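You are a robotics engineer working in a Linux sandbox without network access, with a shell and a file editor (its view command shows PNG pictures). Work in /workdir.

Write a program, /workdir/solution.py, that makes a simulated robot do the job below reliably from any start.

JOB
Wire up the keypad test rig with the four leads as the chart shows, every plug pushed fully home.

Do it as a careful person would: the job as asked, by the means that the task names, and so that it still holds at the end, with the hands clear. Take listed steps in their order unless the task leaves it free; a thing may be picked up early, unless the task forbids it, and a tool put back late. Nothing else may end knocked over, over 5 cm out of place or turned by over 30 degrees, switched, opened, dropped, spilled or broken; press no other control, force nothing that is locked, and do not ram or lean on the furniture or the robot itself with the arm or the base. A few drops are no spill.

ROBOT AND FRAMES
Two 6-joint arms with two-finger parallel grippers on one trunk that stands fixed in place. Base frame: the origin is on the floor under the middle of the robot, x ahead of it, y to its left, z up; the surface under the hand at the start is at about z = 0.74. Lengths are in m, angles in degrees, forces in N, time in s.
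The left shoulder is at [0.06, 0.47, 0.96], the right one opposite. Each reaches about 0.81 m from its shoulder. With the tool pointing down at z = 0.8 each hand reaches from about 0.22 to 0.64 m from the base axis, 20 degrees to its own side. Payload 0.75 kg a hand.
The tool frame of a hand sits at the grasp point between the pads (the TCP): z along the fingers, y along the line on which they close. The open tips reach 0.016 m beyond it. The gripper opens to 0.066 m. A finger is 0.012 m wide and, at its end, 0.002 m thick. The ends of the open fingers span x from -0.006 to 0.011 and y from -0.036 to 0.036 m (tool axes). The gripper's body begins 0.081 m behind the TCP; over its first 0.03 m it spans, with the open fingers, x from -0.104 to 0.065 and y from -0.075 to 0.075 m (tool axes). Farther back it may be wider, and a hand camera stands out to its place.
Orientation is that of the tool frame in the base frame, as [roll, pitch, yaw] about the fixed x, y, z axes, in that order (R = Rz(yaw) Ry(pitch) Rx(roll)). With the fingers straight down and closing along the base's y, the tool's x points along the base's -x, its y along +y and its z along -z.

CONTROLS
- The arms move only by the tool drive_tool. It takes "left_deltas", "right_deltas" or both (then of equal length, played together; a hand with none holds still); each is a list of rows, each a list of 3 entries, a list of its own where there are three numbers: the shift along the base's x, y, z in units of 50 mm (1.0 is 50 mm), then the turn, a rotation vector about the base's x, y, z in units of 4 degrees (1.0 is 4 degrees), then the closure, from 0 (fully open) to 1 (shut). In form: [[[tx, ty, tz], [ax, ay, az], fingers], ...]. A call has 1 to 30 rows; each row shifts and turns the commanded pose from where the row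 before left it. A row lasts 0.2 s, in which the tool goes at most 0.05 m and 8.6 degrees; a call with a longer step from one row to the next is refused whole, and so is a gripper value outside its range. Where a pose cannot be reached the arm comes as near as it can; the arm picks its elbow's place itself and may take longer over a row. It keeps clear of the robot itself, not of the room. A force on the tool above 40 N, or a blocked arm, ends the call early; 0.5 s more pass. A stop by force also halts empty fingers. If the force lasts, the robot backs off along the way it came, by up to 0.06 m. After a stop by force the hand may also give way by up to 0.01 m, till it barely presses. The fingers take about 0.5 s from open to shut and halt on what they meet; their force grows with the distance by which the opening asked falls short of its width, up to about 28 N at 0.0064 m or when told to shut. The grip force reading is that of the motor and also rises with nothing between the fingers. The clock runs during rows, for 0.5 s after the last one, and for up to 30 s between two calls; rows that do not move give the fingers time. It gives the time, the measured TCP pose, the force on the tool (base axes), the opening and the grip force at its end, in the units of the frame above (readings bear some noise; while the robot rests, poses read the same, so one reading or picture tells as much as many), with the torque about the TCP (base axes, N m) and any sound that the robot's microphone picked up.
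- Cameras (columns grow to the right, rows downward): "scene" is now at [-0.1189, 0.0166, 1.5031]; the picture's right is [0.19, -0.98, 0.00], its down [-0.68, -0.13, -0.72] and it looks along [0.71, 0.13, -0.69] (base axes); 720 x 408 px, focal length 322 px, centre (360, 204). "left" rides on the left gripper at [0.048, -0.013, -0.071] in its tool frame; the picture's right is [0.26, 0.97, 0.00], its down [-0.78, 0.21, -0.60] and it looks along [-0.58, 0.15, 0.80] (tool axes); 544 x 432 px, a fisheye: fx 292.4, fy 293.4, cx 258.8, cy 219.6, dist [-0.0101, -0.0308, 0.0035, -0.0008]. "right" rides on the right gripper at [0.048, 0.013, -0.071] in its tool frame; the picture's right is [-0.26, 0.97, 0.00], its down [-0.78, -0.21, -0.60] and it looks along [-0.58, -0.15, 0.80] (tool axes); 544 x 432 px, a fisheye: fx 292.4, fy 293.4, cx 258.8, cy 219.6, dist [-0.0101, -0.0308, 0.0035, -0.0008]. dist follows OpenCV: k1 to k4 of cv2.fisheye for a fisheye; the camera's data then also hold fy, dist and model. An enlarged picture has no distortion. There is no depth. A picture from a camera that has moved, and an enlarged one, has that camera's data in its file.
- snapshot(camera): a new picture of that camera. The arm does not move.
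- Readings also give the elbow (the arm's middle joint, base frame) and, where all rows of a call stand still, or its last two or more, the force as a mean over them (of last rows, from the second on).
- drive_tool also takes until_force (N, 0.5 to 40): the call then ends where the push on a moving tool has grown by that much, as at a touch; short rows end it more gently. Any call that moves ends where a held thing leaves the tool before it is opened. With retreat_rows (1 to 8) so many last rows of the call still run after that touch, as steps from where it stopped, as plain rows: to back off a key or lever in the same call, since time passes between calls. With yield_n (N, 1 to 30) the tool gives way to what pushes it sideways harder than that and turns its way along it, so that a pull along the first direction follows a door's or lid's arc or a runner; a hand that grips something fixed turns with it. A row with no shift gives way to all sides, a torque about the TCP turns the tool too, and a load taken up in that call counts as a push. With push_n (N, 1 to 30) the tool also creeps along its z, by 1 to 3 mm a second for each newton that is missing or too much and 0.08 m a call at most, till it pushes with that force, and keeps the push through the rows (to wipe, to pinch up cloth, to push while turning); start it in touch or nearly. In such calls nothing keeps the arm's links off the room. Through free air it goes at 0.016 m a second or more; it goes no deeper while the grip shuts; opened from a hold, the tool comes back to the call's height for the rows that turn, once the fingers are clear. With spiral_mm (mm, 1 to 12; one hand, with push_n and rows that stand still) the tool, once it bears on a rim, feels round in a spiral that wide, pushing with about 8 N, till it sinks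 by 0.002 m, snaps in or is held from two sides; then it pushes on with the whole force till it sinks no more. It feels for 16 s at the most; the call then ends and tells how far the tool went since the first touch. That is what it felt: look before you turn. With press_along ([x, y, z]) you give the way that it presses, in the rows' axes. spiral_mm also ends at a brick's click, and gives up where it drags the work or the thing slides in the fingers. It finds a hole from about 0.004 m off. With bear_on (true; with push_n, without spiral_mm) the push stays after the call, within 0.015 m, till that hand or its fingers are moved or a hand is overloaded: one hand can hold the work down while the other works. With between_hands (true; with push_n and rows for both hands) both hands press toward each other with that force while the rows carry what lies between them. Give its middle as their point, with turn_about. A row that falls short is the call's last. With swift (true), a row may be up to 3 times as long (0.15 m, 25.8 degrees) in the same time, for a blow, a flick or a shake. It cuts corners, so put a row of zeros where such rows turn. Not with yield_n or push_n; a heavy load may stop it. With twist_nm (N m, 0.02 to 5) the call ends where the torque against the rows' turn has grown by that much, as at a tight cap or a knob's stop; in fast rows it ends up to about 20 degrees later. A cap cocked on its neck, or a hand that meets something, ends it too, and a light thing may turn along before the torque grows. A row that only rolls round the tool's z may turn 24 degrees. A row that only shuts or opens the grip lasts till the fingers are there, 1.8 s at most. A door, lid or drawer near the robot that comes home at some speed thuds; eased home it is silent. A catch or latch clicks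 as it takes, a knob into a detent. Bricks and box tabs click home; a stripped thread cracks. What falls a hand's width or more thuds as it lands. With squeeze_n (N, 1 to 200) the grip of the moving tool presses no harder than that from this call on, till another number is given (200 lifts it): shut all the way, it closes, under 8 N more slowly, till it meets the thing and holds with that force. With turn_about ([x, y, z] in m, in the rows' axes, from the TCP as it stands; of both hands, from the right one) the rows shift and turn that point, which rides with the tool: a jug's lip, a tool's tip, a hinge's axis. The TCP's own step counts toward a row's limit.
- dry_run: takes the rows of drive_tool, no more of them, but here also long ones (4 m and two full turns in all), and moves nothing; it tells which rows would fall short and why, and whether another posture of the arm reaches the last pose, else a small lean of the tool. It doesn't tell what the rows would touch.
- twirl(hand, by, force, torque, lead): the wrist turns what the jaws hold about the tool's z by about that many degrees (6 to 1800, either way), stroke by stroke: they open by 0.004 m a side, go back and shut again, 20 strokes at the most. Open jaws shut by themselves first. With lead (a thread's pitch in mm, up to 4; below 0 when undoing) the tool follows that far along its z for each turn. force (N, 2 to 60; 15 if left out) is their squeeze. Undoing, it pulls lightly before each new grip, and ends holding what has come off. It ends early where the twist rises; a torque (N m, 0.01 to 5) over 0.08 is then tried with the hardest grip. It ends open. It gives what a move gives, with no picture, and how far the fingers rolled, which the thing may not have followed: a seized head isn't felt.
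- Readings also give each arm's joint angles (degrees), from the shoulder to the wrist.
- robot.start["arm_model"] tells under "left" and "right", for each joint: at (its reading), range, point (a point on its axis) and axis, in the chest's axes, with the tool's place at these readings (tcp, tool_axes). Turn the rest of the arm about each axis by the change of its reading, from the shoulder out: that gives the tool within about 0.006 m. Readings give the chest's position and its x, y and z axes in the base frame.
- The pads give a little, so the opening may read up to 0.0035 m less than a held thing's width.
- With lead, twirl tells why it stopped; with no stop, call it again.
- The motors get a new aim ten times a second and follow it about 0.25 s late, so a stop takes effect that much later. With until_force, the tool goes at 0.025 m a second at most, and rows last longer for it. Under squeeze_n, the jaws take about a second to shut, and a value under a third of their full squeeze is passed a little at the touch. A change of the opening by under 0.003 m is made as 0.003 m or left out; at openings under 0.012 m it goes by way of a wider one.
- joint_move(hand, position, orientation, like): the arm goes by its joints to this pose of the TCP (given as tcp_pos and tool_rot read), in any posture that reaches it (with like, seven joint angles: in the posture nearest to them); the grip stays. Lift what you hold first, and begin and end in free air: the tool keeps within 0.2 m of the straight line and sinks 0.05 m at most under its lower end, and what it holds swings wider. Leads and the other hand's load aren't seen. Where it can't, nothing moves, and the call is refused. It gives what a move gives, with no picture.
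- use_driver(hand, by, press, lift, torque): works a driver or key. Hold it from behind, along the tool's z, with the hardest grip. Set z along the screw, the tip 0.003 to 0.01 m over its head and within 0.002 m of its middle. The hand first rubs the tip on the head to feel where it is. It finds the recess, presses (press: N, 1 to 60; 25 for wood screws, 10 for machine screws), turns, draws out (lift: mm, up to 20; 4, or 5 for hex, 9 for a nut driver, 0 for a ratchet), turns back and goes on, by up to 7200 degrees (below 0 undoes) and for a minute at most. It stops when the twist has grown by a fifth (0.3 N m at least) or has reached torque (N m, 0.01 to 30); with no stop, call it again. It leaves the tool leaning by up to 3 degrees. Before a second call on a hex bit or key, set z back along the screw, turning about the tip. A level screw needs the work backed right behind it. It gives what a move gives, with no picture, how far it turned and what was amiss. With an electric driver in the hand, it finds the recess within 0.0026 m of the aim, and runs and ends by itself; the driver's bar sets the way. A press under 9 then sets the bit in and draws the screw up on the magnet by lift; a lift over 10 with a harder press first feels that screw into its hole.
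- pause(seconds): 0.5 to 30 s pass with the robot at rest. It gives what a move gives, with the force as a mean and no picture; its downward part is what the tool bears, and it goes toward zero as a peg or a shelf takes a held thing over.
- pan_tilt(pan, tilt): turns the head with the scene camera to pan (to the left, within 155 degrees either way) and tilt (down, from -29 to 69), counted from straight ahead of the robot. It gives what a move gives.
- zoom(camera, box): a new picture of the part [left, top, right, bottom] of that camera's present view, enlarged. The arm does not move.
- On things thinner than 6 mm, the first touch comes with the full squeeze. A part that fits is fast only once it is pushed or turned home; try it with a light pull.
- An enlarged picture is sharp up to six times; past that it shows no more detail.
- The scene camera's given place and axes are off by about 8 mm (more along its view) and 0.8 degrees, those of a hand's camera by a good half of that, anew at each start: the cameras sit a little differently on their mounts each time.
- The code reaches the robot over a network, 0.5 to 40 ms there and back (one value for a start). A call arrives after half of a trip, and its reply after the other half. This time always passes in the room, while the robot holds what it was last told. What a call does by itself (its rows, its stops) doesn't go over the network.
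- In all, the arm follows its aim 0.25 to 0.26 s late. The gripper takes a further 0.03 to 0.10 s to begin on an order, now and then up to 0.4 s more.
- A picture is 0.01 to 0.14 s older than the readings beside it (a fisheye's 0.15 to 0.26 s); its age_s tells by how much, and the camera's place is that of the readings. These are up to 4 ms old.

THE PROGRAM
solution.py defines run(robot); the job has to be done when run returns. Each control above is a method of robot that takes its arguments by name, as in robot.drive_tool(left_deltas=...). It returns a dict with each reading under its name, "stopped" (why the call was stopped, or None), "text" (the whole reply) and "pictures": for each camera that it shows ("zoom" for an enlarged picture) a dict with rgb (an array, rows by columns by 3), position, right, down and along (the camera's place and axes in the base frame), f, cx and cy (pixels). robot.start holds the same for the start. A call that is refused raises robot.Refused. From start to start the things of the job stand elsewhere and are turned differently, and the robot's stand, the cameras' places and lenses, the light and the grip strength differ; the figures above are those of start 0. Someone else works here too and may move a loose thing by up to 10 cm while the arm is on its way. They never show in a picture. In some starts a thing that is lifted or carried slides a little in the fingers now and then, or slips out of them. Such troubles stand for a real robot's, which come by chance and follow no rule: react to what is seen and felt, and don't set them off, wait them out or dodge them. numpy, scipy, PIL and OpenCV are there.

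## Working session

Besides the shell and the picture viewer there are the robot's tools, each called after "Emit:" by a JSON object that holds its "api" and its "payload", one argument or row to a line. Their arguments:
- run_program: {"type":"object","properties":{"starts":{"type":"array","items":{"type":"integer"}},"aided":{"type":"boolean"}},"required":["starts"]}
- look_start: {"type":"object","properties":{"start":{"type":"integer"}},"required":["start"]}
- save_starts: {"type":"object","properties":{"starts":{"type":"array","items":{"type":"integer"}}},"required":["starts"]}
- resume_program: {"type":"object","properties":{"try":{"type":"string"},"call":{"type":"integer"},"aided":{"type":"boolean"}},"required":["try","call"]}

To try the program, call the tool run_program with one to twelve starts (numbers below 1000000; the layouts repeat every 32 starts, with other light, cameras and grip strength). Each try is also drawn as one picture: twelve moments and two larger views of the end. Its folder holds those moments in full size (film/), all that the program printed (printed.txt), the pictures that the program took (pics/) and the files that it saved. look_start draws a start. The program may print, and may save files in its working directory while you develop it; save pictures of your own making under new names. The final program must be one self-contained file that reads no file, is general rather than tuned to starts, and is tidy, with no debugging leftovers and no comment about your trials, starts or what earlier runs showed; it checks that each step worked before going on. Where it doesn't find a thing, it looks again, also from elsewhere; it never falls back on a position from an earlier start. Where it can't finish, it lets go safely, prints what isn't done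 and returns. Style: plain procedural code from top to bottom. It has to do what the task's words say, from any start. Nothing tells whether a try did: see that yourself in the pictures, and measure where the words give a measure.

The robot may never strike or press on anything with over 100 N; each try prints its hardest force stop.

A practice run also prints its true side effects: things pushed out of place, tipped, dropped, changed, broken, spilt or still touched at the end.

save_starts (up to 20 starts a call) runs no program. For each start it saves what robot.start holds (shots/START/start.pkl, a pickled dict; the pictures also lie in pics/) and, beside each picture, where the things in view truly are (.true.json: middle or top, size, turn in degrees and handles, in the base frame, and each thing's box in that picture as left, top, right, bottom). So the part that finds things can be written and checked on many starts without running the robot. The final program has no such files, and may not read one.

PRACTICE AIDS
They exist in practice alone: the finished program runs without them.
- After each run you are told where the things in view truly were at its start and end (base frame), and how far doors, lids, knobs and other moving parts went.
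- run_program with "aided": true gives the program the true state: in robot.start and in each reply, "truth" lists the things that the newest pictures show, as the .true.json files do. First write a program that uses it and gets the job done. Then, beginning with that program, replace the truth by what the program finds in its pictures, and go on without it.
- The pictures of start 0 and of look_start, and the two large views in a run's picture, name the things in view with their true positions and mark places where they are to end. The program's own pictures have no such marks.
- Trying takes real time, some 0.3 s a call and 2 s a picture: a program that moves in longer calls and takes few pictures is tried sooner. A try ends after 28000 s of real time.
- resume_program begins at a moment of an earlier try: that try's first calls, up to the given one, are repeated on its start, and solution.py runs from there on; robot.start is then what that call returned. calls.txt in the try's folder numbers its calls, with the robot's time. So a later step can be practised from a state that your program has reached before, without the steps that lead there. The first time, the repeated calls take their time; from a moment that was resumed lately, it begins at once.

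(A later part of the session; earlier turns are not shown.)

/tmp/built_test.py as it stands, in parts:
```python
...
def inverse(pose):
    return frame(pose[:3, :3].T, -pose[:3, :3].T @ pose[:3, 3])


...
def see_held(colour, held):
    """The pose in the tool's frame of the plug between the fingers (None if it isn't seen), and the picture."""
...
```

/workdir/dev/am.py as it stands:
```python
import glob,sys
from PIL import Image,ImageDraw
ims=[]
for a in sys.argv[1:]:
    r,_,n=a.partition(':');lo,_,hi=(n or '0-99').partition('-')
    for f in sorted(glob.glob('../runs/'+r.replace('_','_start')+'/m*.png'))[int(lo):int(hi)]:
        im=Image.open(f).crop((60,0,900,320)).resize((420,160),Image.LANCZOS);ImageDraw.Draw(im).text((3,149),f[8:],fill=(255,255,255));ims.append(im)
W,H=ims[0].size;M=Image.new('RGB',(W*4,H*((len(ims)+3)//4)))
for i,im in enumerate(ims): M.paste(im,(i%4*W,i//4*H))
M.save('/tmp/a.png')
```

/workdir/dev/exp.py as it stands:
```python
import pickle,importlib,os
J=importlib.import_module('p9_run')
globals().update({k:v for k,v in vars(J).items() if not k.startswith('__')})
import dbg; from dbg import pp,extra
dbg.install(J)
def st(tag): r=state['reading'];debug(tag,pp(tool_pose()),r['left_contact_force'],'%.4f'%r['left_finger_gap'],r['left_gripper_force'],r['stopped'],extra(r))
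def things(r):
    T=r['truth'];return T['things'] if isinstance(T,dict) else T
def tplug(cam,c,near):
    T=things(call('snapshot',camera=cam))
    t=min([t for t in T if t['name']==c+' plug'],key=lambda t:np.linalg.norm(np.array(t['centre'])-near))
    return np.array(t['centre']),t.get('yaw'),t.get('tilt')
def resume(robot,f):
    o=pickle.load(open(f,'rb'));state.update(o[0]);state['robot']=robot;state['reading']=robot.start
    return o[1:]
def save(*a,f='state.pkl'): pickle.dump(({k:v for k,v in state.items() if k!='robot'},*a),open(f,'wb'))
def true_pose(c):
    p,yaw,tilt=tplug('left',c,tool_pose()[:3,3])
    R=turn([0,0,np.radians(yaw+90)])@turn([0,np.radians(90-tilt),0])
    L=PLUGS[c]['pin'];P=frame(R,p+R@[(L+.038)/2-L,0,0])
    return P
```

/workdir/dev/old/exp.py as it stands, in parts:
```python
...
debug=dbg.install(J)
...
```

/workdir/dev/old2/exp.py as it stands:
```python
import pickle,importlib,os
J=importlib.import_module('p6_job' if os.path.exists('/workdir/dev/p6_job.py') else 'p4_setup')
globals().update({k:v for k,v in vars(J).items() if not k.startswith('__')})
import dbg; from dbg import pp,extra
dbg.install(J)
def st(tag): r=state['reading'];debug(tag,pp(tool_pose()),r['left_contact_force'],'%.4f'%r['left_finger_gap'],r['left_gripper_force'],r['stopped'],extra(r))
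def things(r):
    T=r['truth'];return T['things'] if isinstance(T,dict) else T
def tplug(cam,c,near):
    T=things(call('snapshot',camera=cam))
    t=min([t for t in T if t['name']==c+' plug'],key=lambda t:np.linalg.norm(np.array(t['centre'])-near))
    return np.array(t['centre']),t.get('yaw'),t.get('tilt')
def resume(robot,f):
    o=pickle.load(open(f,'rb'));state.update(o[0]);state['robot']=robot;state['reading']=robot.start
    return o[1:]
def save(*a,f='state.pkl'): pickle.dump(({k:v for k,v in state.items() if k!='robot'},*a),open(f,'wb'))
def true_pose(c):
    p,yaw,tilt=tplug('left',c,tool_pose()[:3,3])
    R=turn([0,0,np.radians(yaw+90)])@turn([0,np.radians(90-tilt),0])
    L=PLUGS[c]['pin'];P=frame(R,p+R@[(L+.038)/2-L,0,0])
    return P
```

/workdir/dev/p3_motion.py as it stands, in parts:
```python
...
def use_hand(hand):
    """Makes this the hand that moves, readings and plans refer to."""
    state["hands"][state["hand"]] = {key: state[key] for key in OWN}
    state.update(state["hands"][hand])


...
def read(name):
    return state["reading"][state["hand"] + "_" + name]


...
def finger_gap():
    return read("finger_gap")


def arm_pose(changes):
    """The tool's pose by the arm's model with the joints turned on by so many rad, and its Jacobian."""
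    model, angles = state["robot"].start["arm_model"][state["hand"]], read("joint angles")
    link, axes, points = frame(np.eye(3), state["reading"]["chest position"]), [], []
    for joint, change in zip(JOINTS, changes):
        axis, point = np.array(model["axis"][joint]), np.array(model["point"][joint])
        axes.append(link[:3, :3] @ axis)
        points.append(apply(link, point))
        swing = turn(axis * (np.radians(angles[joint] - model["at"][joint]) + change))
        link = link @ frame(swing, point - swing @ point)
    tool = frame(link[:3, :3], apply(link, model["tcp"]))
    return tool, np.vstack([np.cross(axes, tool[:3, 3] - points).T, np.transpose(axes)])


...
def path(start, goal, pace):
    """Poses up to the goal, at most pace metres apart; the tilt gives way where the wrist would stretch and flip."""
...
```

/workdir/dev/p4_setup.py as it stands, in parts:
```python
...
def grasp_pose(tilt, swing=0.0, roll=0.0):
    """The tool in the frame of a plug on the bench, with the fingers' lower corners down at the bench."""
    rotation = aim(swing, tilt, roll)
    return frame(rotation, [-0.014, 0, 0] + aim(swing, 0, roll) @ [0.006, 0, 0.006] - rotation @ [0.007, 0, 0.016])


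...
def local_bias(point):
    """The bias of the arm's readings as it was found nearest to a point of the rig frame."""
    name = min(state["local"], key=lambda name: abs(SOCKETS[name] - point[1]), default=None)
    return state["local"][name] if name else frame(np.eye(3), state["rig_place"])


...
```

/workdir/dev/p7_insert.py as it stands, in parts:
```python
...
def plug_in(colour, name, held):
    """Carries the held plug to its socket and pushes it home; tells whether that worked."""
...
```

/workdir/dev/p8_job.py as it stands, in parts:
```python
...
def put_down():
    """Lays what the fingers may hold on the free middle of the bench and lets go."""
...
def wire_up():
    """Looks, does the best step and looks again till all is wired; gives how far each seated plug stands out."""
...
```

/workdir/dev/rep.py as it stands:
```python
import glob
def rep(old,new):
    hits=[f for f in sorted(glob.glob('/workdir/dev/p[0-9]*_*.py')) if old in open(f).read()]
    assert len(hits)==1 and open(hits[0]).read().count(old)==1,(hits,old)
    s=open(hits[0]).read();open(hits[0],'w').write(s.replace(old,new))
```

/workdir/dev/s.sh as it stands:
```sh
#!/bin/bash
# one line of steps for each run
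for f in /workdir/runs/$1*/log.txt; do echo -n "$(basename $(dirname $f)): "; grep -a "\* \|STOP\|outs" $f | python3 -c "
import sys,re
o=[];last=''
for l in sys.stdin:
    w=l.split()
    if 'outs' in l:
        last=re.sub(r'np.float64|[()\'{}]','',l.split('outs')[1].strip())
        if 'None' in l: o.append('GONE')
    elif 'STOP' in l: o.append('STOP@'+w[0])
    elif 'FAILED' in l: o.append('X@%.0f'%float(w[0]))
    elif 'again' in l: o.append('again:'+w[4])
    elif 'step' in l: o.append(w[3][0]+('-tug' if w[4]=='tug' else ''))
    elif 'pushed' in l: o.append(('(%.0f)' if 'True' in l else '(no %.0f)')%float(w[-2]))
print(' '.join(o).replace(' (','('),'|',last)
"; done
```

View /tmp/a.png

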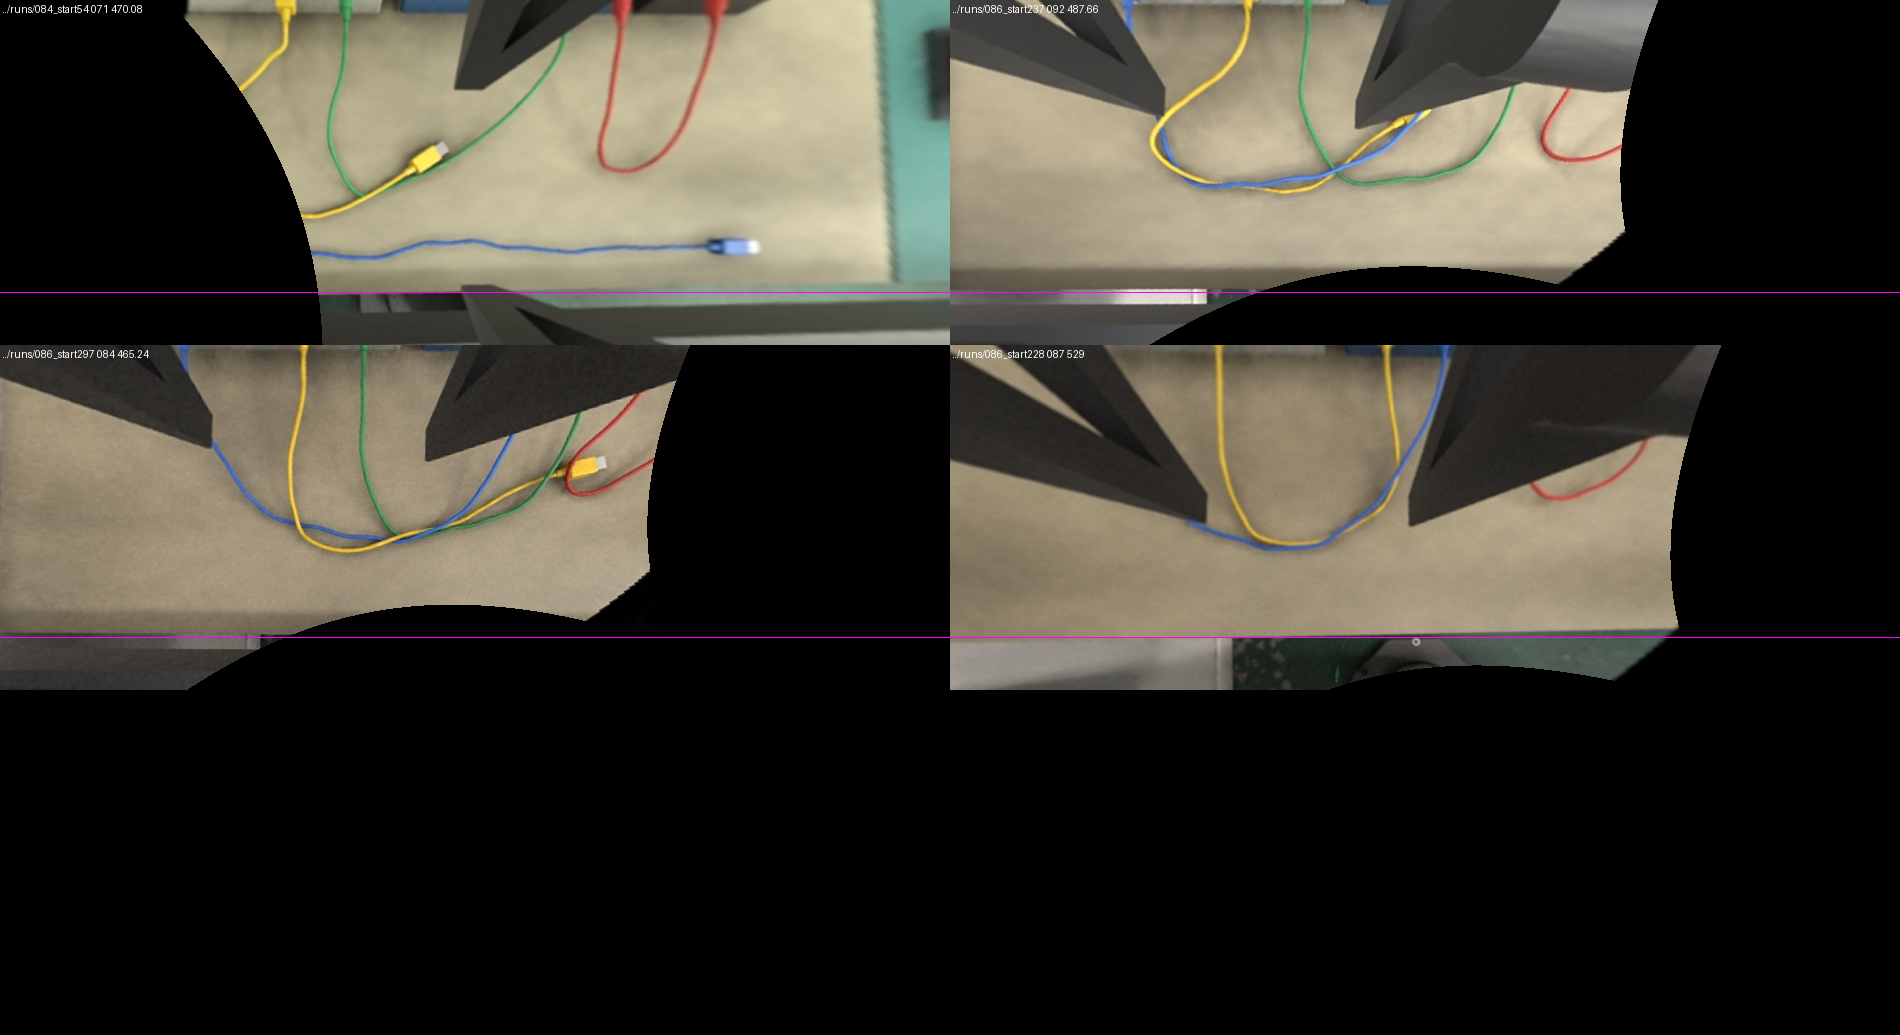

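```bash
cd /workdir/dev; python - <<'E'
from rep import rep
rep('''    debug("hand survey", map=view)
''','''    view[int(BENCH_FRONT / CELL):] = 0
    debug("hand survey", map=view)
''')
rep('''CELL = 0.001
''','''CELL = 0.001
BENCH_FRONT = 0.284  # this far before the boxes the bench ends, and the floor shows
''')
E
cat > /workdir/solution.py <<'E'
import sys; sys.path.insert(0,'/workdir/dev')
from exp import *
def run(robot):
    resume(robot,'/workdir/runs/086_start233/s017.pkl')
    state['snapped']={'5 V':'red','LAMP':'red','TRIG':'green','START':'green','A':'blue','COLS':'blue'}
    state['seated']=dict(state['snapped'])
    use_hand('left');state['bias']=local_bias([0,0.1,0])
    print('joints',read('joint angles'),read('tcp_pos'),read('finger_gap'))
    state['closure']=1.0 if finger_gap()<0.02 else 0.5
    if state['closure']==1:
        held=see_held('yellow',inverse(grasp_pose(26)))[0]
        ok=plug_in('yellow','C',held);print('plug_in',ok,read('joint angles'))
        if not ok: put_down()
    print(wire_up())
E
```

```text
(no output)
```

Emit:
{"api": "resume_program", "payload": {
  "try": "085_start233",
  "call": 449
}}

```text
start 233: the program ran to its end; ended at 729 s after 74 calls; force stops 0; side effects: none; picture: runs/087_start233/film.png
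truly, at the start (base frame, m): red lead middle [0.427, 0.087, 0.743]; red plug middle [0.405, 0.268, 0.746], turned 7.0 degrees; red plug middle [0.449, -0.093, 0.746], turned -173.0 degrees; yellow lead middle [0.335, -0.015, 0.743]; yellow plug middle [0.334, 0.223, 0.746], turned 0.0 degrees; yellow plug middle [0.335, -0.254, 0.746], turned -180.0 degrees; green lead middle [0.378, 0.141, 0.743]; green plug middle [0.349, 0.378, 0.746], turned 7.0 degrees; green plug middle [0.408, -0.096, 0.746], turned -173.0 degrees; blue lead middle [0.284, 0.14, 0.742]; blue plug middle [0.311, 0.412, 0.746], turned -6.0 degrees; blue plug middle [0.255, -0.132, 0.746], turned 174.0 degrees
truly, at the end (base frame, m): red lead middle [0.366, -0.049, 0.764]; red plug middle [0.46, -0.103, 0.785], turned -92.0 degrees; red plug middle [0.461, -0.013, 0.784], turned -91.0 degrees; yellow lead middle [0.397, 0.247, 0.77]; yellow plug middle [0.462, 0.289, 0.785], turned -90.0 degrees; yellow plug middle [0.462, 0.143, 0.785], turned -90.0 degrees; green lead middle [0.364, 0.175, 0.762]; green plug middle [0.463, 0.237, 0.785], turned -90.0 degrees; green plug middle [0.463, 0.039, 0.785], turned -87.0 degrees; blue lead middle [0.352, 0.259, 0.758]; blue plug middle [0.462, 0.393, 0.785], turned -90.0 degrees; blue plug middle [0.462, 0.091, 0.785], turned -90.0 degrees; top frame middle [0.41, -0.442, 0.761], turned -90.0 degrees; green membrane middle [0.41, -0.53, 0.757], turned -90.0 degrees; parts rest middle [0.41, -0.53, 0.748], turned -90.0 degrees; blue dome sheet middle [0.41, -0.618, 0.759], turned -90.0 degrees
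joints [18.9, 15.8, 0.0, 123.3, -20.5, 66.6, -175.4] [0.3241, 0.4474, 0.8336] 0.015
plug_in True [33.2, 11.1, 0.0, 122.8, -34.1, 27.9, 64.7]
{'5 V': np.float64(-0.0038522619290640714), 'LAMP': np.float64(-0.0038788234245161757), 'TRIG': np.float64(-0.0037818326988006135), 'START': np.float64(-0.0038458685244056046), 'A': np.float64(-0.0025691110196425226), 'COLS': np.float64(-0.003198110975515145), 'C': np.float64(-0.002683030836738709), 'ROWS': np.float64(-0.0032954537053562216)}
```

Emit:
{"api": "resume_program", "payload": {
  "try": "085_start233",
  "call": 594
}}

```text
start 233: the program ran to its end; ended at 1562 s after 476 calls; force stops 10, the hardest at 50 N; side effects: none; picture: runs/088_start233/film.png
truly, at the start (base frame, m): red lead middle [0.427, 0.087, 0.743]; red plug middle [0.405, 0.268, 0.746], turned 7.0 degrees; red plug middle [0.449, -0.093, 0.746], turned -173.0 degrees; yellow lead middle [0.335, -0.015, 0.743]; yellow plug middle [0.334, 0.223, 0.746], turned 0.0 degrees; yellow plug middle [0.335, -0.254, 0.746], turned -180.0 degrees; green lead middle [0.378, 0.141, 0.743]; green plug middle [0.349, 0.378, 0.746], turned 7.0 degrees; green plug middle [0.408, -0.096, 0.746], turned -173.0 degrees; blue lead middle [0.284, 0.14, 0.742]; blue plug middle [0.311, 0.412, 0.746], turned -6.0 degrees; blue plug middle [0.255, -0.132, 0.746], turned 174.0 degrees
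truly, at the end (base frame, m): red lead middle [0.367, -0.047, 0.764]; red plug middle [0.46, -0.103, 0.785], turned -92.0 degrees; red plug middle [0.461, -0.013, 0.785], turned -91.0 degrees; yellow lead middle [0.33, 0.253, 0.76]; yellow plug middle [0.462, 0.289, 0.785], turned -90.0 degrees; yellow plug middle [0.237, 0.25, 0.748], turned 23.0 degrees; green lead middle [0.346, 0.149, 0.76]; green plug middle [0.462, 0.237, 0.785], turned -90.0 degrees; green plug middle [0.463, 0.039, 0.785], turned -87.0 degrees; blue lead middle [0.373, 0.245, 0.758]; blue plug middle [0.462, 0.393, 0.785], turned -90.0 degrees; blue plug middle [0.462, 0.091, 0.785], turned -90.0 degrees; top frame middle [0.41, -0.442, 0.761], turned -90.0 degrees; green membrane middle [0.41, -0.53, 0.757], turned -90.0 degrees; parts rest middle [0.41, -0.53, 0.748], turned -90.0 degrees; blue dome sheet middle [0.41, -0.618, 0.759], turned -90.0 degrees
joints [14.9, -2.4, 0.0, 147.5, -175.6, -18.6, -168.3] [0.3242, 0.3947, 0.8247] 0.0308
{'5 V': np.float64(-0.0037593389578420844), 'LAMP': np.float64(-0.003850687840524114), 'TRIG': np.float64(-0.0030054616990127236), 'START': np.float64(-0.003634881636950693), 'A': np.float64(-0.002831478501288398), 'COLS': np.float64(-0.0031232973438699574), 'C': np.float64(-0.00265679827836085)}
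```

```bash
cd /workdir/dev; ./s.sh 088; grep -n "UNFLIP\|unflipped\|\* \|SHARED\|options\|shut\|NOT" ../runs/088_start233/log.txt | cut -c1-200 | head -120; python am.py 088_233:0-40
```

```text
088_start233: y-tug y-tug y r X@932 y-tug y r X@1007 y r X@1051 y X@1066 y r X@1111 y-tug y-tug y-tug X@1305 y-tug y(8) y-tug STOP@1459.6 y r X@1535 | 5 V: -3.8, LAMP: -3.9, TRIG: -3.0, START: -3.6, A: -2.8, COLS: -3.1, C: -2.7
1: 781.1    UNFLIP [14.9, -2.4, 0.0, 147.5, -175.6, -18.6, -168.3] [0.3242, 0.3947, 0.8247]
2: 791.3    unflipped [26.3, -16.9, 0.0, 110.9, -0.1, 87.1, 26.2] [0.2979, 0.3526, 1.0438] None
5: 793.4    options yellow [(array([-97.75, 350.71]), 40), (array([-124.95, -104.47]), -81)] 0 [(11.3, 'l-connect'), (5.5, 'l-tug'), (31.5, 'l-connect'), (9.7, 'l-tug')]
6: 793.4  * step yellow tug left 5.49 [-122.09   77.91] [ 0. 22.  0.] 0.02 [-100.42   18.71]
23: 834.0    options yellow [(array([-100.65,  332.55]), 80), (array([-120.84, -158.37]), -90)] 0 [(11.4, 'l-connect'), (7.0, 'l-tug'), (32.1, 'l-connect'), (12.0, 'l-tug')]
24: 834.0  * step yellow tug left 6.95 [-95.85 238.71] [-180.   22.    0.] 0.02 [-218.89  180.78]
53: 905.6    options yellow [(array([-142.16,  257.13]), 40), (array([-120.9 , -159.48]), -90)] 0 [(1.6, 'l-connect'), (31.3, 'l-connect'), (14.0, 'l-tug')]
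54: 905.6  * step yellow connect left 1.62 [-142.16  257.13] [ 0. 26.  0.] C [-186.76  411.11]
64: 923.9    shut 0.0119 [-3.3  1.6  7.5]
65: 923.9  * step roll yellow -1 [-160.   320.   -22.7] mm [-128.      0.   -172.54] deg
67: 931.8  * FAILED
70: 939.0    options yellow [(array([-122.83,  288.33]), 40), (array([-120.95, -159.58]), -90)] 0 [(11.3, 'l-connect'), (8.7, 'l-tug'), (31.7, 'l-connect'), (14.0, 'l-tug')]
71: 939.0  * step yellow tug left 8.71 [-166.79  250.53] [ 0. 22.  0.] 0.02 [-180.41  198.7 ]
88: 978.9    options yellow [(array([-152.65,  253.31]), 57), (array([-120.87, -159.57]), -90)] 0 [(4.5, 'l-connect'), (10.6, 'l-tug'), (31.1, 'l-connect'), (16.3, 'l-tug')]
89: 978.9  * step yellow connect left 4.44 [-152.65  253.31] [ 0. 26.  0.] C [-190.65  414.53]
99: 997.9    shut 0.0119 [-1.8 -0.4  4.9]
100: 997.9  * step roll yellow -1 [-160.   320.   -22.7] mm [-128.      0.   -172.54] deg
102:1006.9  * FAILED
105:1013.5    options yellow [(array([-148.72,  305.71]), 54), (array([-121.01, -159.49]), -90)] 0 [(0.3, 'l-connect'), (31.1, 'l-connect'), (16.0, 'l-tug')]
106:1013.5  * step yellow connect left 0.31 [-148.72  305.71] [ 0. 26.  0.] C [-189.85  413.98]
116:1032.1    shut 0.0119 [-6.1 -1.2 13.9]
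117:1032.1  * step roll yellow 1 [-120.   320.   -22.7] mm [128.     0.   139.72] deg
119:1050.6  * FAILED
122:1056.6    options yellow [(array([-94.61, 334.14]), 0), (array([-129.59,  -58.48]), -90)] 0 [(6.2, 'l-connect'), (10.7, 'l-tug'), (7.8, 'l-connect')]
123:1056.6  * step yellow connect left 6.15 [-94.61 334.14] [15. 26. 16.] C [-181.68  395.21]
130:1065.6  * FAILED
133:1071.9    options yellow [(array([-94.61, 334.16]), 0), (array([-129.67,  -58.47]), -90)] 0 [(10.1, 'l-connect'), (10.7, 'l-tug'), (7.8, 'l-connect')]
134:1071.9  * step yellow connect left 7.74 [-129.67  -58.47] [ 0. 26.  0.] ROWS [-129.63  -37.75]
144:1091.8    shut 0.0119 [-0.9  1.4  7.6]
145:1091.8  * step roll yellow -1 [-160.   290.   -22.7] mm [-128.      0.   -178.44] deg
147:1111.2  * FAILED
150:1116.7    options yellow [(array([-52.49, 398.79]), -2), (array([-255.04,  212.85]), -94)] 0 [(3.2, 'l-tug'), (15.9, 'l-tug')]
151:1116.7  * step yellow tug left 7.28 [-127.92  389.65] [-180.   22.    0.] 0.02 [-178.88  380.77]
170:1165.4    options yellow [(array([-104.31,  411.05]), 11), (array([-255.01,  212.55]), -96)] 0 [(6.7, 'l-connect'), (17.9, 'l-tug')]
172:1170.9    options yellow [(array([-111.41,  404.93]), 11), (array([-270.03,  208.44]), -105)] 0 [(16.3, 'l-connect'), (12.6, 'l-tug'), (18.4, 'l-tug')]
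174:1179.5    options yellow [(array([-269.34,  204.24]), -105)] 0 [(-24.4, 'l-tug'), (25.9, 'l-tug')]
175:1179.5  * step yellow tug left -24.41 [-244.1   258.57] [ 0. 22.  0.] 0.02 [-184.83  -40.11]
208:1271.6    options yellow [(array([-99.62, 352.61]), 133), (array([-159.22,   45.41]), 60)] 0 [(9.1, 'l-tug'), (18.2, 'l-connect'), (20.1, 'l-tug')]
211:1285.5    options yellow [(array([-167.04,   34.56]), 60)] 0 [(20.3, 'l-connect')]
213:1290.3    options yellow [(array([-165.13,   37.8 ]), 60)] 0 [(20.6, 'l-connect'), (15.0, 'l-tug')]
214:1290.3  * step yellow tug left 9.04 [-177.59   83.14] [ 0. 22.  0.] 0.02 [-180.37  -41.31]
221:1305.0    SHARED
222:1305.0  * FAILED
225:1312.9    options yellow [(array([-99.25, 352.86]), 132), (array([-159.22,   45.46]), 60)] 0 [(10.3, 'l-tug'), (18.3, 'l-connect'), (22.1, 'l-tug')]
227:1318.5    options yellow [(array([-100.85,  355.69]), 84)] 0 [(14.4, 'l-connect')]
229:1326.9    options yellow [(array([-167.12,   34.66]), 60)] 0 [(20.3, 'l-connect')]
231:1331.7    options yellow [(array([-165.14,   37.91]), 61)] 0 [(20.7, 'l-connect')]
232:1331.7  * step yellow tug left 10.28 [-58.48 289.  ] [-20.  22. -12.] 0.03 [-143.7   379.51]
251:1380.4    options yellow [(array([-119.35,  448.52]), 100), (array([-147.76,  104.91]), 77)] 0 [(2.7, 'l-connect'), (16.2, 'l-connect'), (24.9, 'l-tug')]
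252:1380.4  * step yellow connect left 2.69 [-119.35  448.52] [ 0. 26.  0.] C [-115.76  428.11]
262:1400.9    shut 0.0150 [-4.9 -2.7 15.1]
298:1431.8  * pushed C True left old [14.58 -0.43 -1.35] 7.75 1
301:1442.2    options yellow [(array([-155.26,  103.39]), 84)] 0 [(5.4, 'l-connect'), (5.1, 'l-tug')]
302:1442.2  * step yellow tug left 5.05 [-136.49   53.88] [ 0. 22.  0.] 0.02 [-160.03  121.36]
319:1483.6    options yellow [(array([-164.15,  131.4 ]), 60)] 0 [(11.6, 'l-connect')]
322:1497.1    options yellow [(array([-173.4 ,  119.96]), 60)] 0 [(10.6, 'l-connect')]
324:1501.8    options yellow [(array([-171.6,  122.7]), 60)] 0 [(11.1, 'l-connect')]
325:1501.8  * step yellow connect left 10.57 [-173.4   119.96] [ 0. 26.  8.] ROWS None
335:1520.6    shut 0.0121 [-4.4  4.1 11.4]
336:1520.6  * step roll yellow -1 [-160.   320.   -22.7] mm [-128.      0.   -172.54] deg
338:1534.9  * FAILED
341:1540.5    options yellow [(array([-221.29,  180.62]), -25)] 0 []
343:1545.7    options yellow [(array([-232.82,  179.42]), -23)] 0 []
345:1554.0    options yellow [(array([-232.47,  174.47]), -26)] 0 []
347:1558.7    options yellow [(array([-231.22,  176.18]), -30)] 0 []
```

View /tmp/a.png

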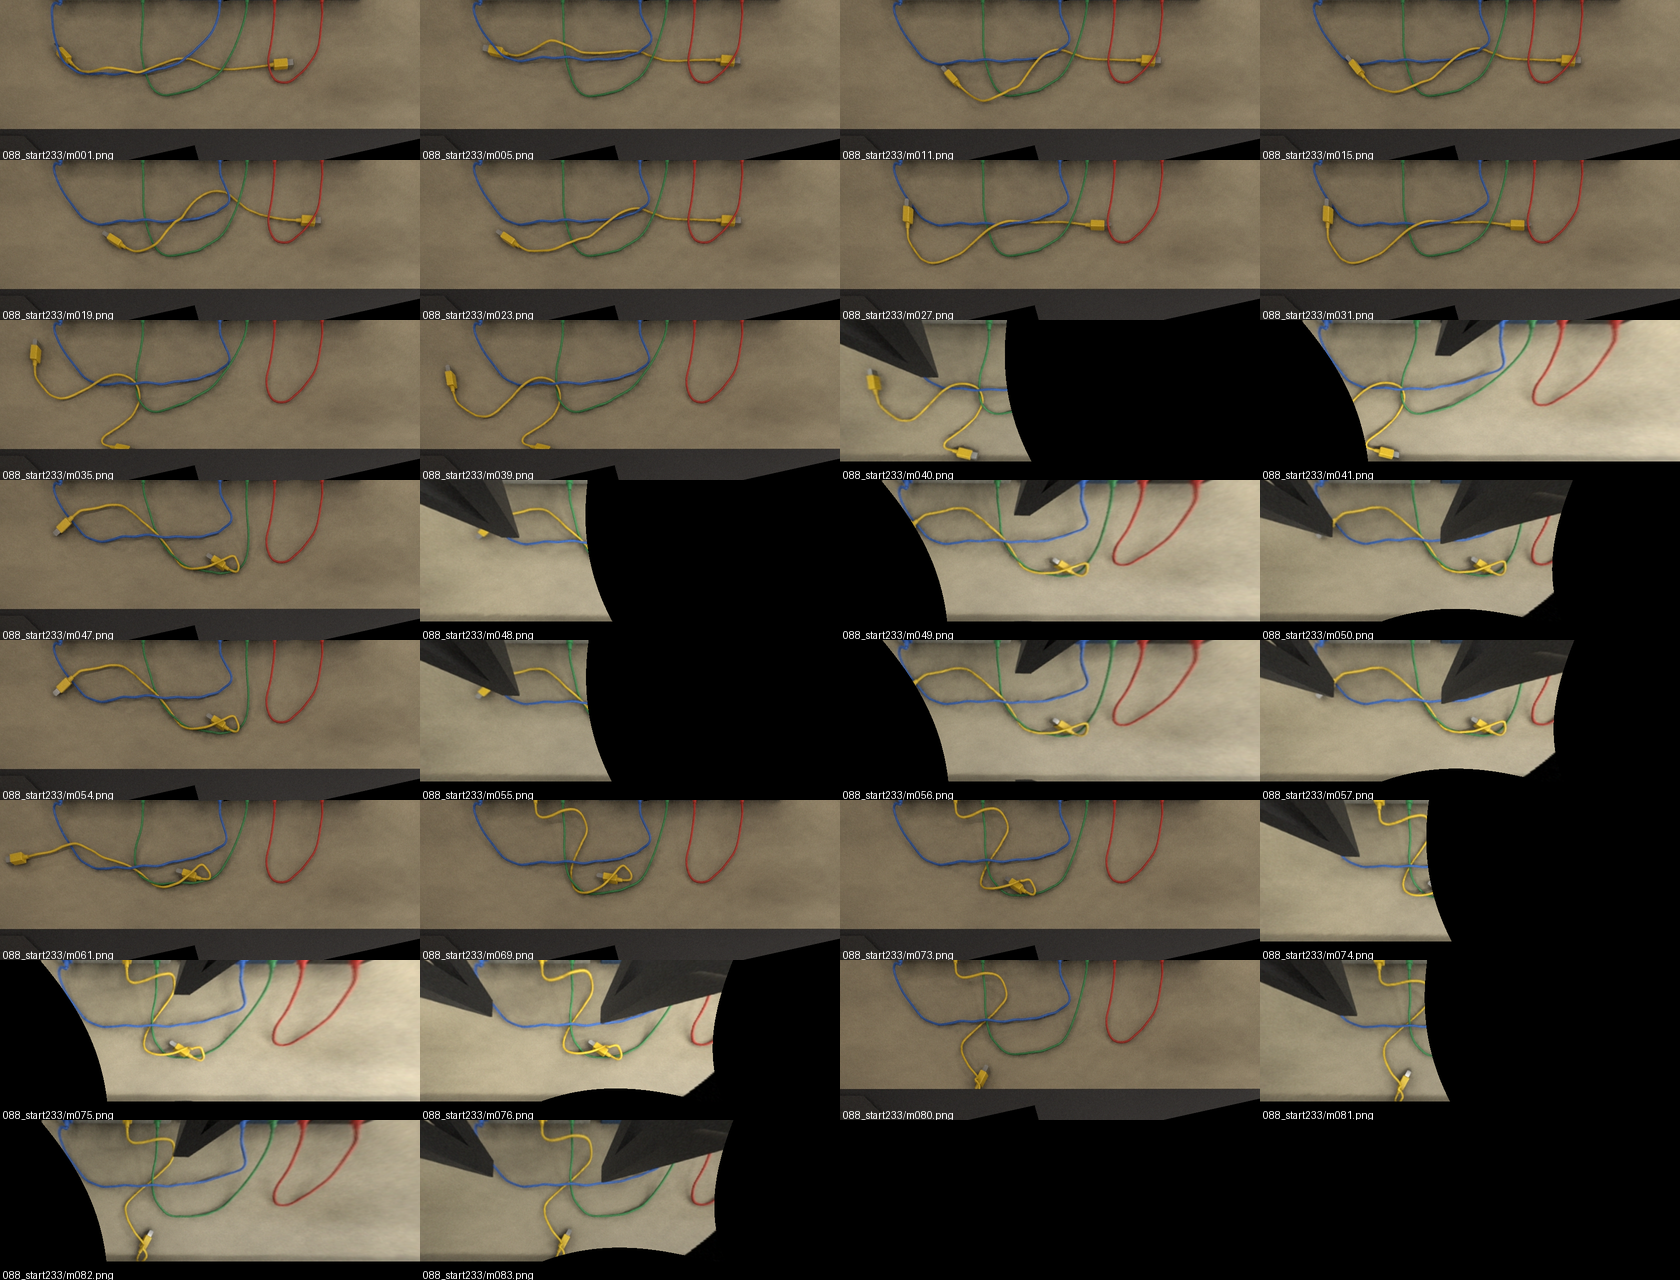

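```bash
cd /workdir/dev; grep -n "def next_step" -A62 p8_job.py
```

```text
288:def next_step(scores):
289-    """The best thing to do now, as (rank, cost, colour, hand, action, details)."""
290-    blocks, steps, plugs, doubts, brinks = obstacles(), [], {}, {}, {}
291-    for colour, ends in state["wiring"].items():
292-        count = sum(name not in state["seated"] for name in ends)
293-        found = [(30 * max(0.85 - quality, 0) + 3 * tried(colour, "unseen", plug) - quality / 100, plug)
294-                 for plug, quality in (find_plugs(scores, colour) if count else [])]
295-        found = sorted(found, key=lambda entry: entry[0])[:count]
296-        plugs[colour] = sorted((plug for _, plug in found), key=lambda plug: -plug[1, 3])
297-        doubts[colour] = max((doubt for doubt, _ in found), default=0)
298-        missing = sum(doubt < 5 for doubt, _ in found) < count
299-        brinks[colour] = find_brink(scores[colour], state["edge"]) if missing else None
300-    for colour in PLUGS:
301-        if plugs[colour] or brinks[colour] is not None:
302-            # First comes a lead that the others must not link with, then a begun one, then those near the boxes.
303-            begun = colour in state["seated"].values() or tried(colour, "tug") or not plugs[colour]
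304-            wait = -2 if begun else -40 * np.mean([plug[0, 3] for plug in plugs[colour]])
305-            wait += tried(colour, "connect") + doubts[colour]
306-            wait -= 15 * all(side_of(colour, other) for other in PLUGS if other != colour)
307-            steps += [(cost + wait, cost + doubts[colour], colour, *step)
308-                      for cost, *step in lead_steps(colour, scores, plugs, brinks[colour], blocks)]
309-    return min(steps, key=lambda step: step[0], default=(np.inf, np.inf, None, None, None, None))
310-
311-
312-def wire_up():
313-    """Looks, does the best step and looks again till all is wired; gives how far each seated plug stands out."""
314-    outs = check_plugs()
315-    for _ in range(MOST_STEPS):
316-        all_in = len(outs) == 2 * len(PLUGS)
317-        loose = [name for name, out in outs.items() if (out > LOOSE and tried(name, "push") < 3)
318-                 or (all_in and out > PLUGS[state["seated"][name]]["play"] and not tried(name, "push"))]
319-        if loose:
320-            name = loose[0]
321-            debug("* step again", name, outs[name] * 1000)
322-            note(name, "push", seat_pose(name, outs[name], 0))
323-            use_hand(state["hand_for"][name])
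324-            push_again(state["seated"][name], name, outs[name])
325-        elif all_in:
326-            break
327-        else:
328-            step = next_step(survey_from_head())
329-            for heading in (90, -90, 0):
330-                if step[1] > POOR:
331-                    step = min(step, next_step(survey_from_hand(heading)), key=lambda step: step[0])
332-            colour, hand, action, details = step[2:]
333-            if hand != "left":
334-                use_hand("left")
335-                park()
336-            if action is None:
337-                return check_plugs()
338-            use_hand(hand)
339-            debug("* step", colour, action.__name__, hand, step[1], details[0][:2, 3] * 1000, aim_angles(details[1]), details[2], None if details[3] is None else details[3][:2, 3] * 1000)
340-            note(colour, action.__name__, details[0])
341-            action(colour, *details)
342-        outs = check_plugs()
343-    return outs
```

```bash
cd /workdir/dev; ls; sed -n 270,400p p8_job.py
```

```text
__pycache__
a.py
ab.py
am.py
ba0.py
br.py
build.py
built_068.txt
built_080.txt
built_085.txt
dbg.py
devsol.py
ev.py
exp.py
fm.py
kin.py
lib.py
mm.py
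names.py
old
old10
old11
old12
old13
old2
old3
old4
old5
old6
old7
old8
old9
p1_vision.py
p2_rig.py
p2b_bench.py
p3_motion.py
p4_setup.py
p5_plan.py
p6_plug.py
p7_insert.py
p8_job.py
p9_run.py
q.pkl
q.py
q2.py
q3.pkl
q3.py
r1.py
reg0.py
reg1.py
remap.py
rep.py
s.sh
st.py
t.py
t2.py
t3.py
t4.py
t5.py
t6.py
t7.py
u.py
viz.py
watch.py
wig.py
x1.py
            linking = covered(fenced, plug, [-BODY, -BODY / 2], [0.0])
            trouble = plan[0] + 4 * tried(colour, "connect", plug) + 15 * linking
            later, draw = (POOR if len(free) == 2 else 0), None
            if len(plugs[colour]) == 2:
                later, draw = plan_draw(colour, name, plug, plan[1], plugs[colour][1 - index], room, blocks)
                later = min(later / 2, 5) + hindrance + out_of_turn
            steps.append((trouble + later, state["hand"], connect, (plug, plan[1], name, draw)))
        for hand in sorted({"left", state["hand"]}) if trouble > 3.5 else []:
            use_hand(hand)
            tugging = plan_tug(colour, name, plug, scores[colour], clutter, room, blocks)
            if tugging:
                urgent = len(free) == 2 and index == 0 and not plan
                cost = tugging[0] / 2 + (-3 if urgent else 4.5) + out_of_turn + 2 * tried(colour, "tug")
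                steps.append((cost + 20 * (brink is not None), hand, tug, tugging[1:]))
    debug("  options", colour, [(plug[:2, 3] * 1000, round(aim_angles(plug @ grasp_pose(0))[0])) for plug in plugs[colour]], hindrance, [(round(float(o[0]), 1), o[1][0] + "-" + o[2].__name__) for o in steps])
    return steps


def next_step(scores):
    """The best thing to do now, as (rank, cost, colour, hand, action, details)."""
    blocks, steps, plugs, doubts, brinks = obstacles(), [], {}, {}, {}
    for colour, ends in state["wiring"].items():
        count = sum(name not in state["seated"] for name in ends)
        found = [(30 * max(0.85 - quality, 0) + 3 * tried(colour, "unseen", plug) - quality / 100, plug)
                 for plug, quality in (find_plugs(scores, colour) if count else [])]
        found = sorted(found, key=lambda entry: entry[0])[:count]
        plugs[colour] = sorted((plug for _, plug in found), key=lambda plug: -plug[1, 3])
        doubts[colour] = max((doubt for doubt, _ in found), default=0)
        missing = sum(doubt < 5 for doubt, _ in found) < count
        brinks[colour] = find_brink(scores[colour], state["edge"]) if missing else None
    for colour in PLUGS:
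        if plugs[colour] or brinks[colour] is not None:
            # First comes a lead that the others must not link with, then a begun one, then those near the boxes.
            begun = colour in state["seated"].values() or tried(colour, "tug") or not plugs[colour]
            wait = -2 if begun else -40 * np.mean([plug[0, 3] for plug in plugs[colour]])
            wait += tried(colour, "connect") + doubts[colour]
            wait -= 15 * all(side_of(colour, other) for other in PLUGS if other != colour)
            steps += [(cost + wait, cost + doubts[colour], colour, *step)
                      for cost, *step in lead_steps(colour, scores, plugs, brinks[colour], blocks)]
    return min(steps, key=lambda step: step[0], default=(np.inf, np.inf, None, None, None, None))


def wire_up():
    """Looks, does the best step and looks again till all is wired; gives how far each seated plug stands out."""
    outs = check_plugs()
    for _ in range(MOST_STEPS):
        all_in = len(outs) == 2 * len(PLUGS)
        loose = [name for name, out in outs.items() if (out > LOOSE and tried(name, "push") < 3)
                 or (all_in and out > PLUGS[state["seated"][name]]["play"] and not tried(name, "push"))]
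        if loose:
            name = loose[0]
            debug("* step again", name, outs[name] * 1000)
            note(name, "push", seat_pose(name, outs[name], 0))
            use_hand(state["hand_for"][name])
            push_again(state["seated"][name], name, outs[name])
        elif all_in:
            break
        else:
            step = next_step(survey_from_head())
            for heading in (90, -90, 0):
                if step[1] > POOR:
                    step = min(step, next_step(survey_from_hand(heading)), key=lambda step: step[0])
            colour, hand, action, details = step[2:]
            if hand != "left":
                use_hand("left")
                park()
            if action is None:
                return check_plugs()
            use_hand(hand)
            debug("* step", colour, action.__name__, hand, step[1], details[0][:2, 3] * 1000, aim_angles(details[1]), details[2], None if details[3] is None else details[3][:2, 3] * 1000)
            note(colour, action.__name__, details[0])
            action(colour, *details)
        outs = check_plugs()
    return outs
```

```bash
cd /workdir/dev; grep -n "state = \|^state\|state\[\"edge\"\]\|state.update" p*.py; grep -n "def find_brink" -A32 p*.py; grep -n "def survey_from_hand" -A40 p*.py
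```

```text
p3_motion.py:13:state = {}
p3_motion.py:19:    state.update(state["hands"][hand])
p4_setup.py:73:        state.update(rig_place=place, rig_in_head=seen, face=face, marks=marks, sockets=sockets, wiring=wiring,
p4_setup.py:171:    state.update(robot=robot, reading=robot.start, lens=dict(robot.start["pictures"]), bench={}, hands={}, hand_for={},
p4_setup.py:174:        state.update(hand=hand, closure=0.0, bias=np.eye(4), local={})
p8_job.py:25:    state["edge"] = near_edge(view, state["bench"]["scene"])
p8_job.py:299:        brinks[colour] = find_brink(scores[colour], state["edge"]) if missing else None
p2b_bench.py:47:def find_brink(score, edge):
p2b_bench.py-48-    """The pose of a plug whose sleeve would end just where a cable runs over the bench's edge; None if none does."""
p2b_bench.py-49-    outer, inner = (score[row - 3:row, :-30].mean(0) for row in (edge - 1, edge - 21))
p2b_bench.py-50-    column = outer.argmax()
p2b_bench.py-51-    inner[np.abs(np.arange(len(inner)) - column) > 35] = 0
p2b_bench.py-52-    if min(outer.max(), inner.max()) < 0.3:
p2b_bench.py-53-        return None
p2b_bench.py-54-    point = map_point(column, edge - 2)
p2b_bench.py-55-    way = point - map_point(inner.argmax(), edge - 22)
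p2b_bench.py-56-    return nudged(frame(turn(UP * np.arctan2(way[1], way[0])), point), [0, 0, 0, BODY + SLEEVE, 0, 0])
p2b_bench.py-57-
p2b_bench.py-58-
p2b_bench.py-59-def plug_kernel(colour, heading):
p2b_bench.py-60-    """Weights that give about 1 on a plug with this heading, and about a half on a piece of cable."""
p2b_bench.py-61-    rows, columns = np.mgrid[-30:31, -30:31] * CELL
p2b_bench.py-62-    along = -rows * np.cos(heading) - columns * np.sin(heading)
p2b_bench.py-63-    across = np.abs(rows * np.sin(heading) - columns * np.cos(heading))
p2b_bench.py-64-    half = PLUGS[colour]["half"][0]
p2b_bench.py-65-    zones = [(0.55, (np.abs(along) < 0.012) & (across < half - 0.0005) & (across > 0.003)),
p2b_bench.py-66-             (0.2, (np.abs(along) < 0.012) & (across <= 0.003)),
p2b_bench.py-67-             (0.25, (along < -0.016) & (along > -0.03) & (across < 0.002)),
p2b_bench.py-68-             (-0.4, (np.abs(along) < 0.014) & (across > half + 0.004) & (across < half + 0.008)),
p2b_bench.py-69-             (-0.2, (along < -0.018) & (along > -0.026) & (across > 0.0065) & (across < 0.01)),
p2b_bench.py-70-             (-0.4, (along > 0.018) & (along < 0.028) & (across < half))]
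p2b_bench.py-71-    return sum(weight * zone / zone.sum() for weight, zone in zones).astype(np.float32)
p2b_bench.py-72-
p2b_bench.py-73-
p2b_bench.py-74-def find_plugs(scores, colour):
p2b_bench.py-75-    """Poses in the rig frame of what looks like plugs on the bench, with how well each shows."""
p2b_bench.py-76-    lead = np.clip((scores[colour] - 0.2) / 0.35, 0, 1)
p2b_bench.py-77-    crossing = cv2.dilate(np.max([scores[other] for other in PLUGS if other != colour], axis=0), np.ones((3, 3))) > 0.3
p2b_bench.py-78-    bridged = cv2.morphologyEx(lead, cv2.MORPH_CLOSE, cv2.getStructuringElement(cv2.MORPH_ELLIPSE, (13, 13)))
p2b_bench.py-79-    lead[crossing] = bridged[crossing]
p8_job.py:30:def survey_from_hand(heading):
p8_job.py-31-    """The same for a part of the bench from the left hand's camera, which also sees behind the robot's platform."""
p8_job.py-32-    use_hand("left")
p8_job.py-33-    state["bias"] = local_bias([0, 0.1, 0])
p8_job.py-34-    want_gap(OPEN_GAP)
p8_job.py-35-    travel(frame(aim(heading, 0), [0.28, 0.25, 0.95]), pace=0.04)
p8_job.py-36-    view = bench_map([call("snapshot", camera="left")["pictures"]["left"]], inverse(hand_camera()))
p8_job.py-37-    view[int(BENCH_FRONT / CELL):] = 0
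p8_job.py-38-    debug("hand survey", map=view)
p8_job.py-39-    return lead_scores(view, state["bench"]["left"])
p8_job.py-40-
p8_job.py-41-
p8_job.py-42-def inward(point, most):
p8_job.py-43-    """A shift of at most so much from a point toward the free middle of the bench."""
p8_job.py-44-    return AHEAD * np.clip(BENCH_MIDDLE - point[0], -most, most)
p8_job.py-45-
p8_job.py-46-
p8_job.py-47-def touch_down():
p8_job.py-48-    """Lowers the hand till it bears on the bench; tells whether nothing else stopped it."""
p8_job.py-49-    for _ in range(4):
p8_job.py-50-        height = read_pose()[2, 3]
p8_job.py-51-        if drive(rest(7), push_n=5, press_along=[0, 0, -1])["stopped"]:
p8_job.py-52-            return False
p8_job.py-53-        debug("  touch", (height - read_pose()[2, 3]) * 1000, tool_pose()[:3, 3] * 1000, tool_force())
p8_job.py-54-        if height - read_pose()[2, 3] < 0.0015:
p8_job.py-55-            break
p8_job.py-56-    return True
p8_job.py-57-
p8_job.py-58-
p8_job.py-59-def let_go(gap):
p8_job.py-60-    """Opens the fingers where they are and lifts them clear."""
p8_job.py-61-    set_gap(gap)
p8_job.py-62-    pose = tool_pose()
p8_job.py-63-    move(shifted(pose, 0.02 * UP), shifted(pose, inward(pose[:3, 3], 0.025) + 0.07 * UP))
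p8_job.py-64-
p8_job.py-65-
p8_job.py-66-def lay_flat(colour):
p8_job.py-67-    """Leans the hand, which has a plug on its edge, so far to one side that the plug falls flat when it is let go."""
p8_job.py-68-    pose = tool_pose()
p8_job.py-69-    plan = plan_lean(colour, pose, obstacles())
p8_job.py-70-    if plan:
```

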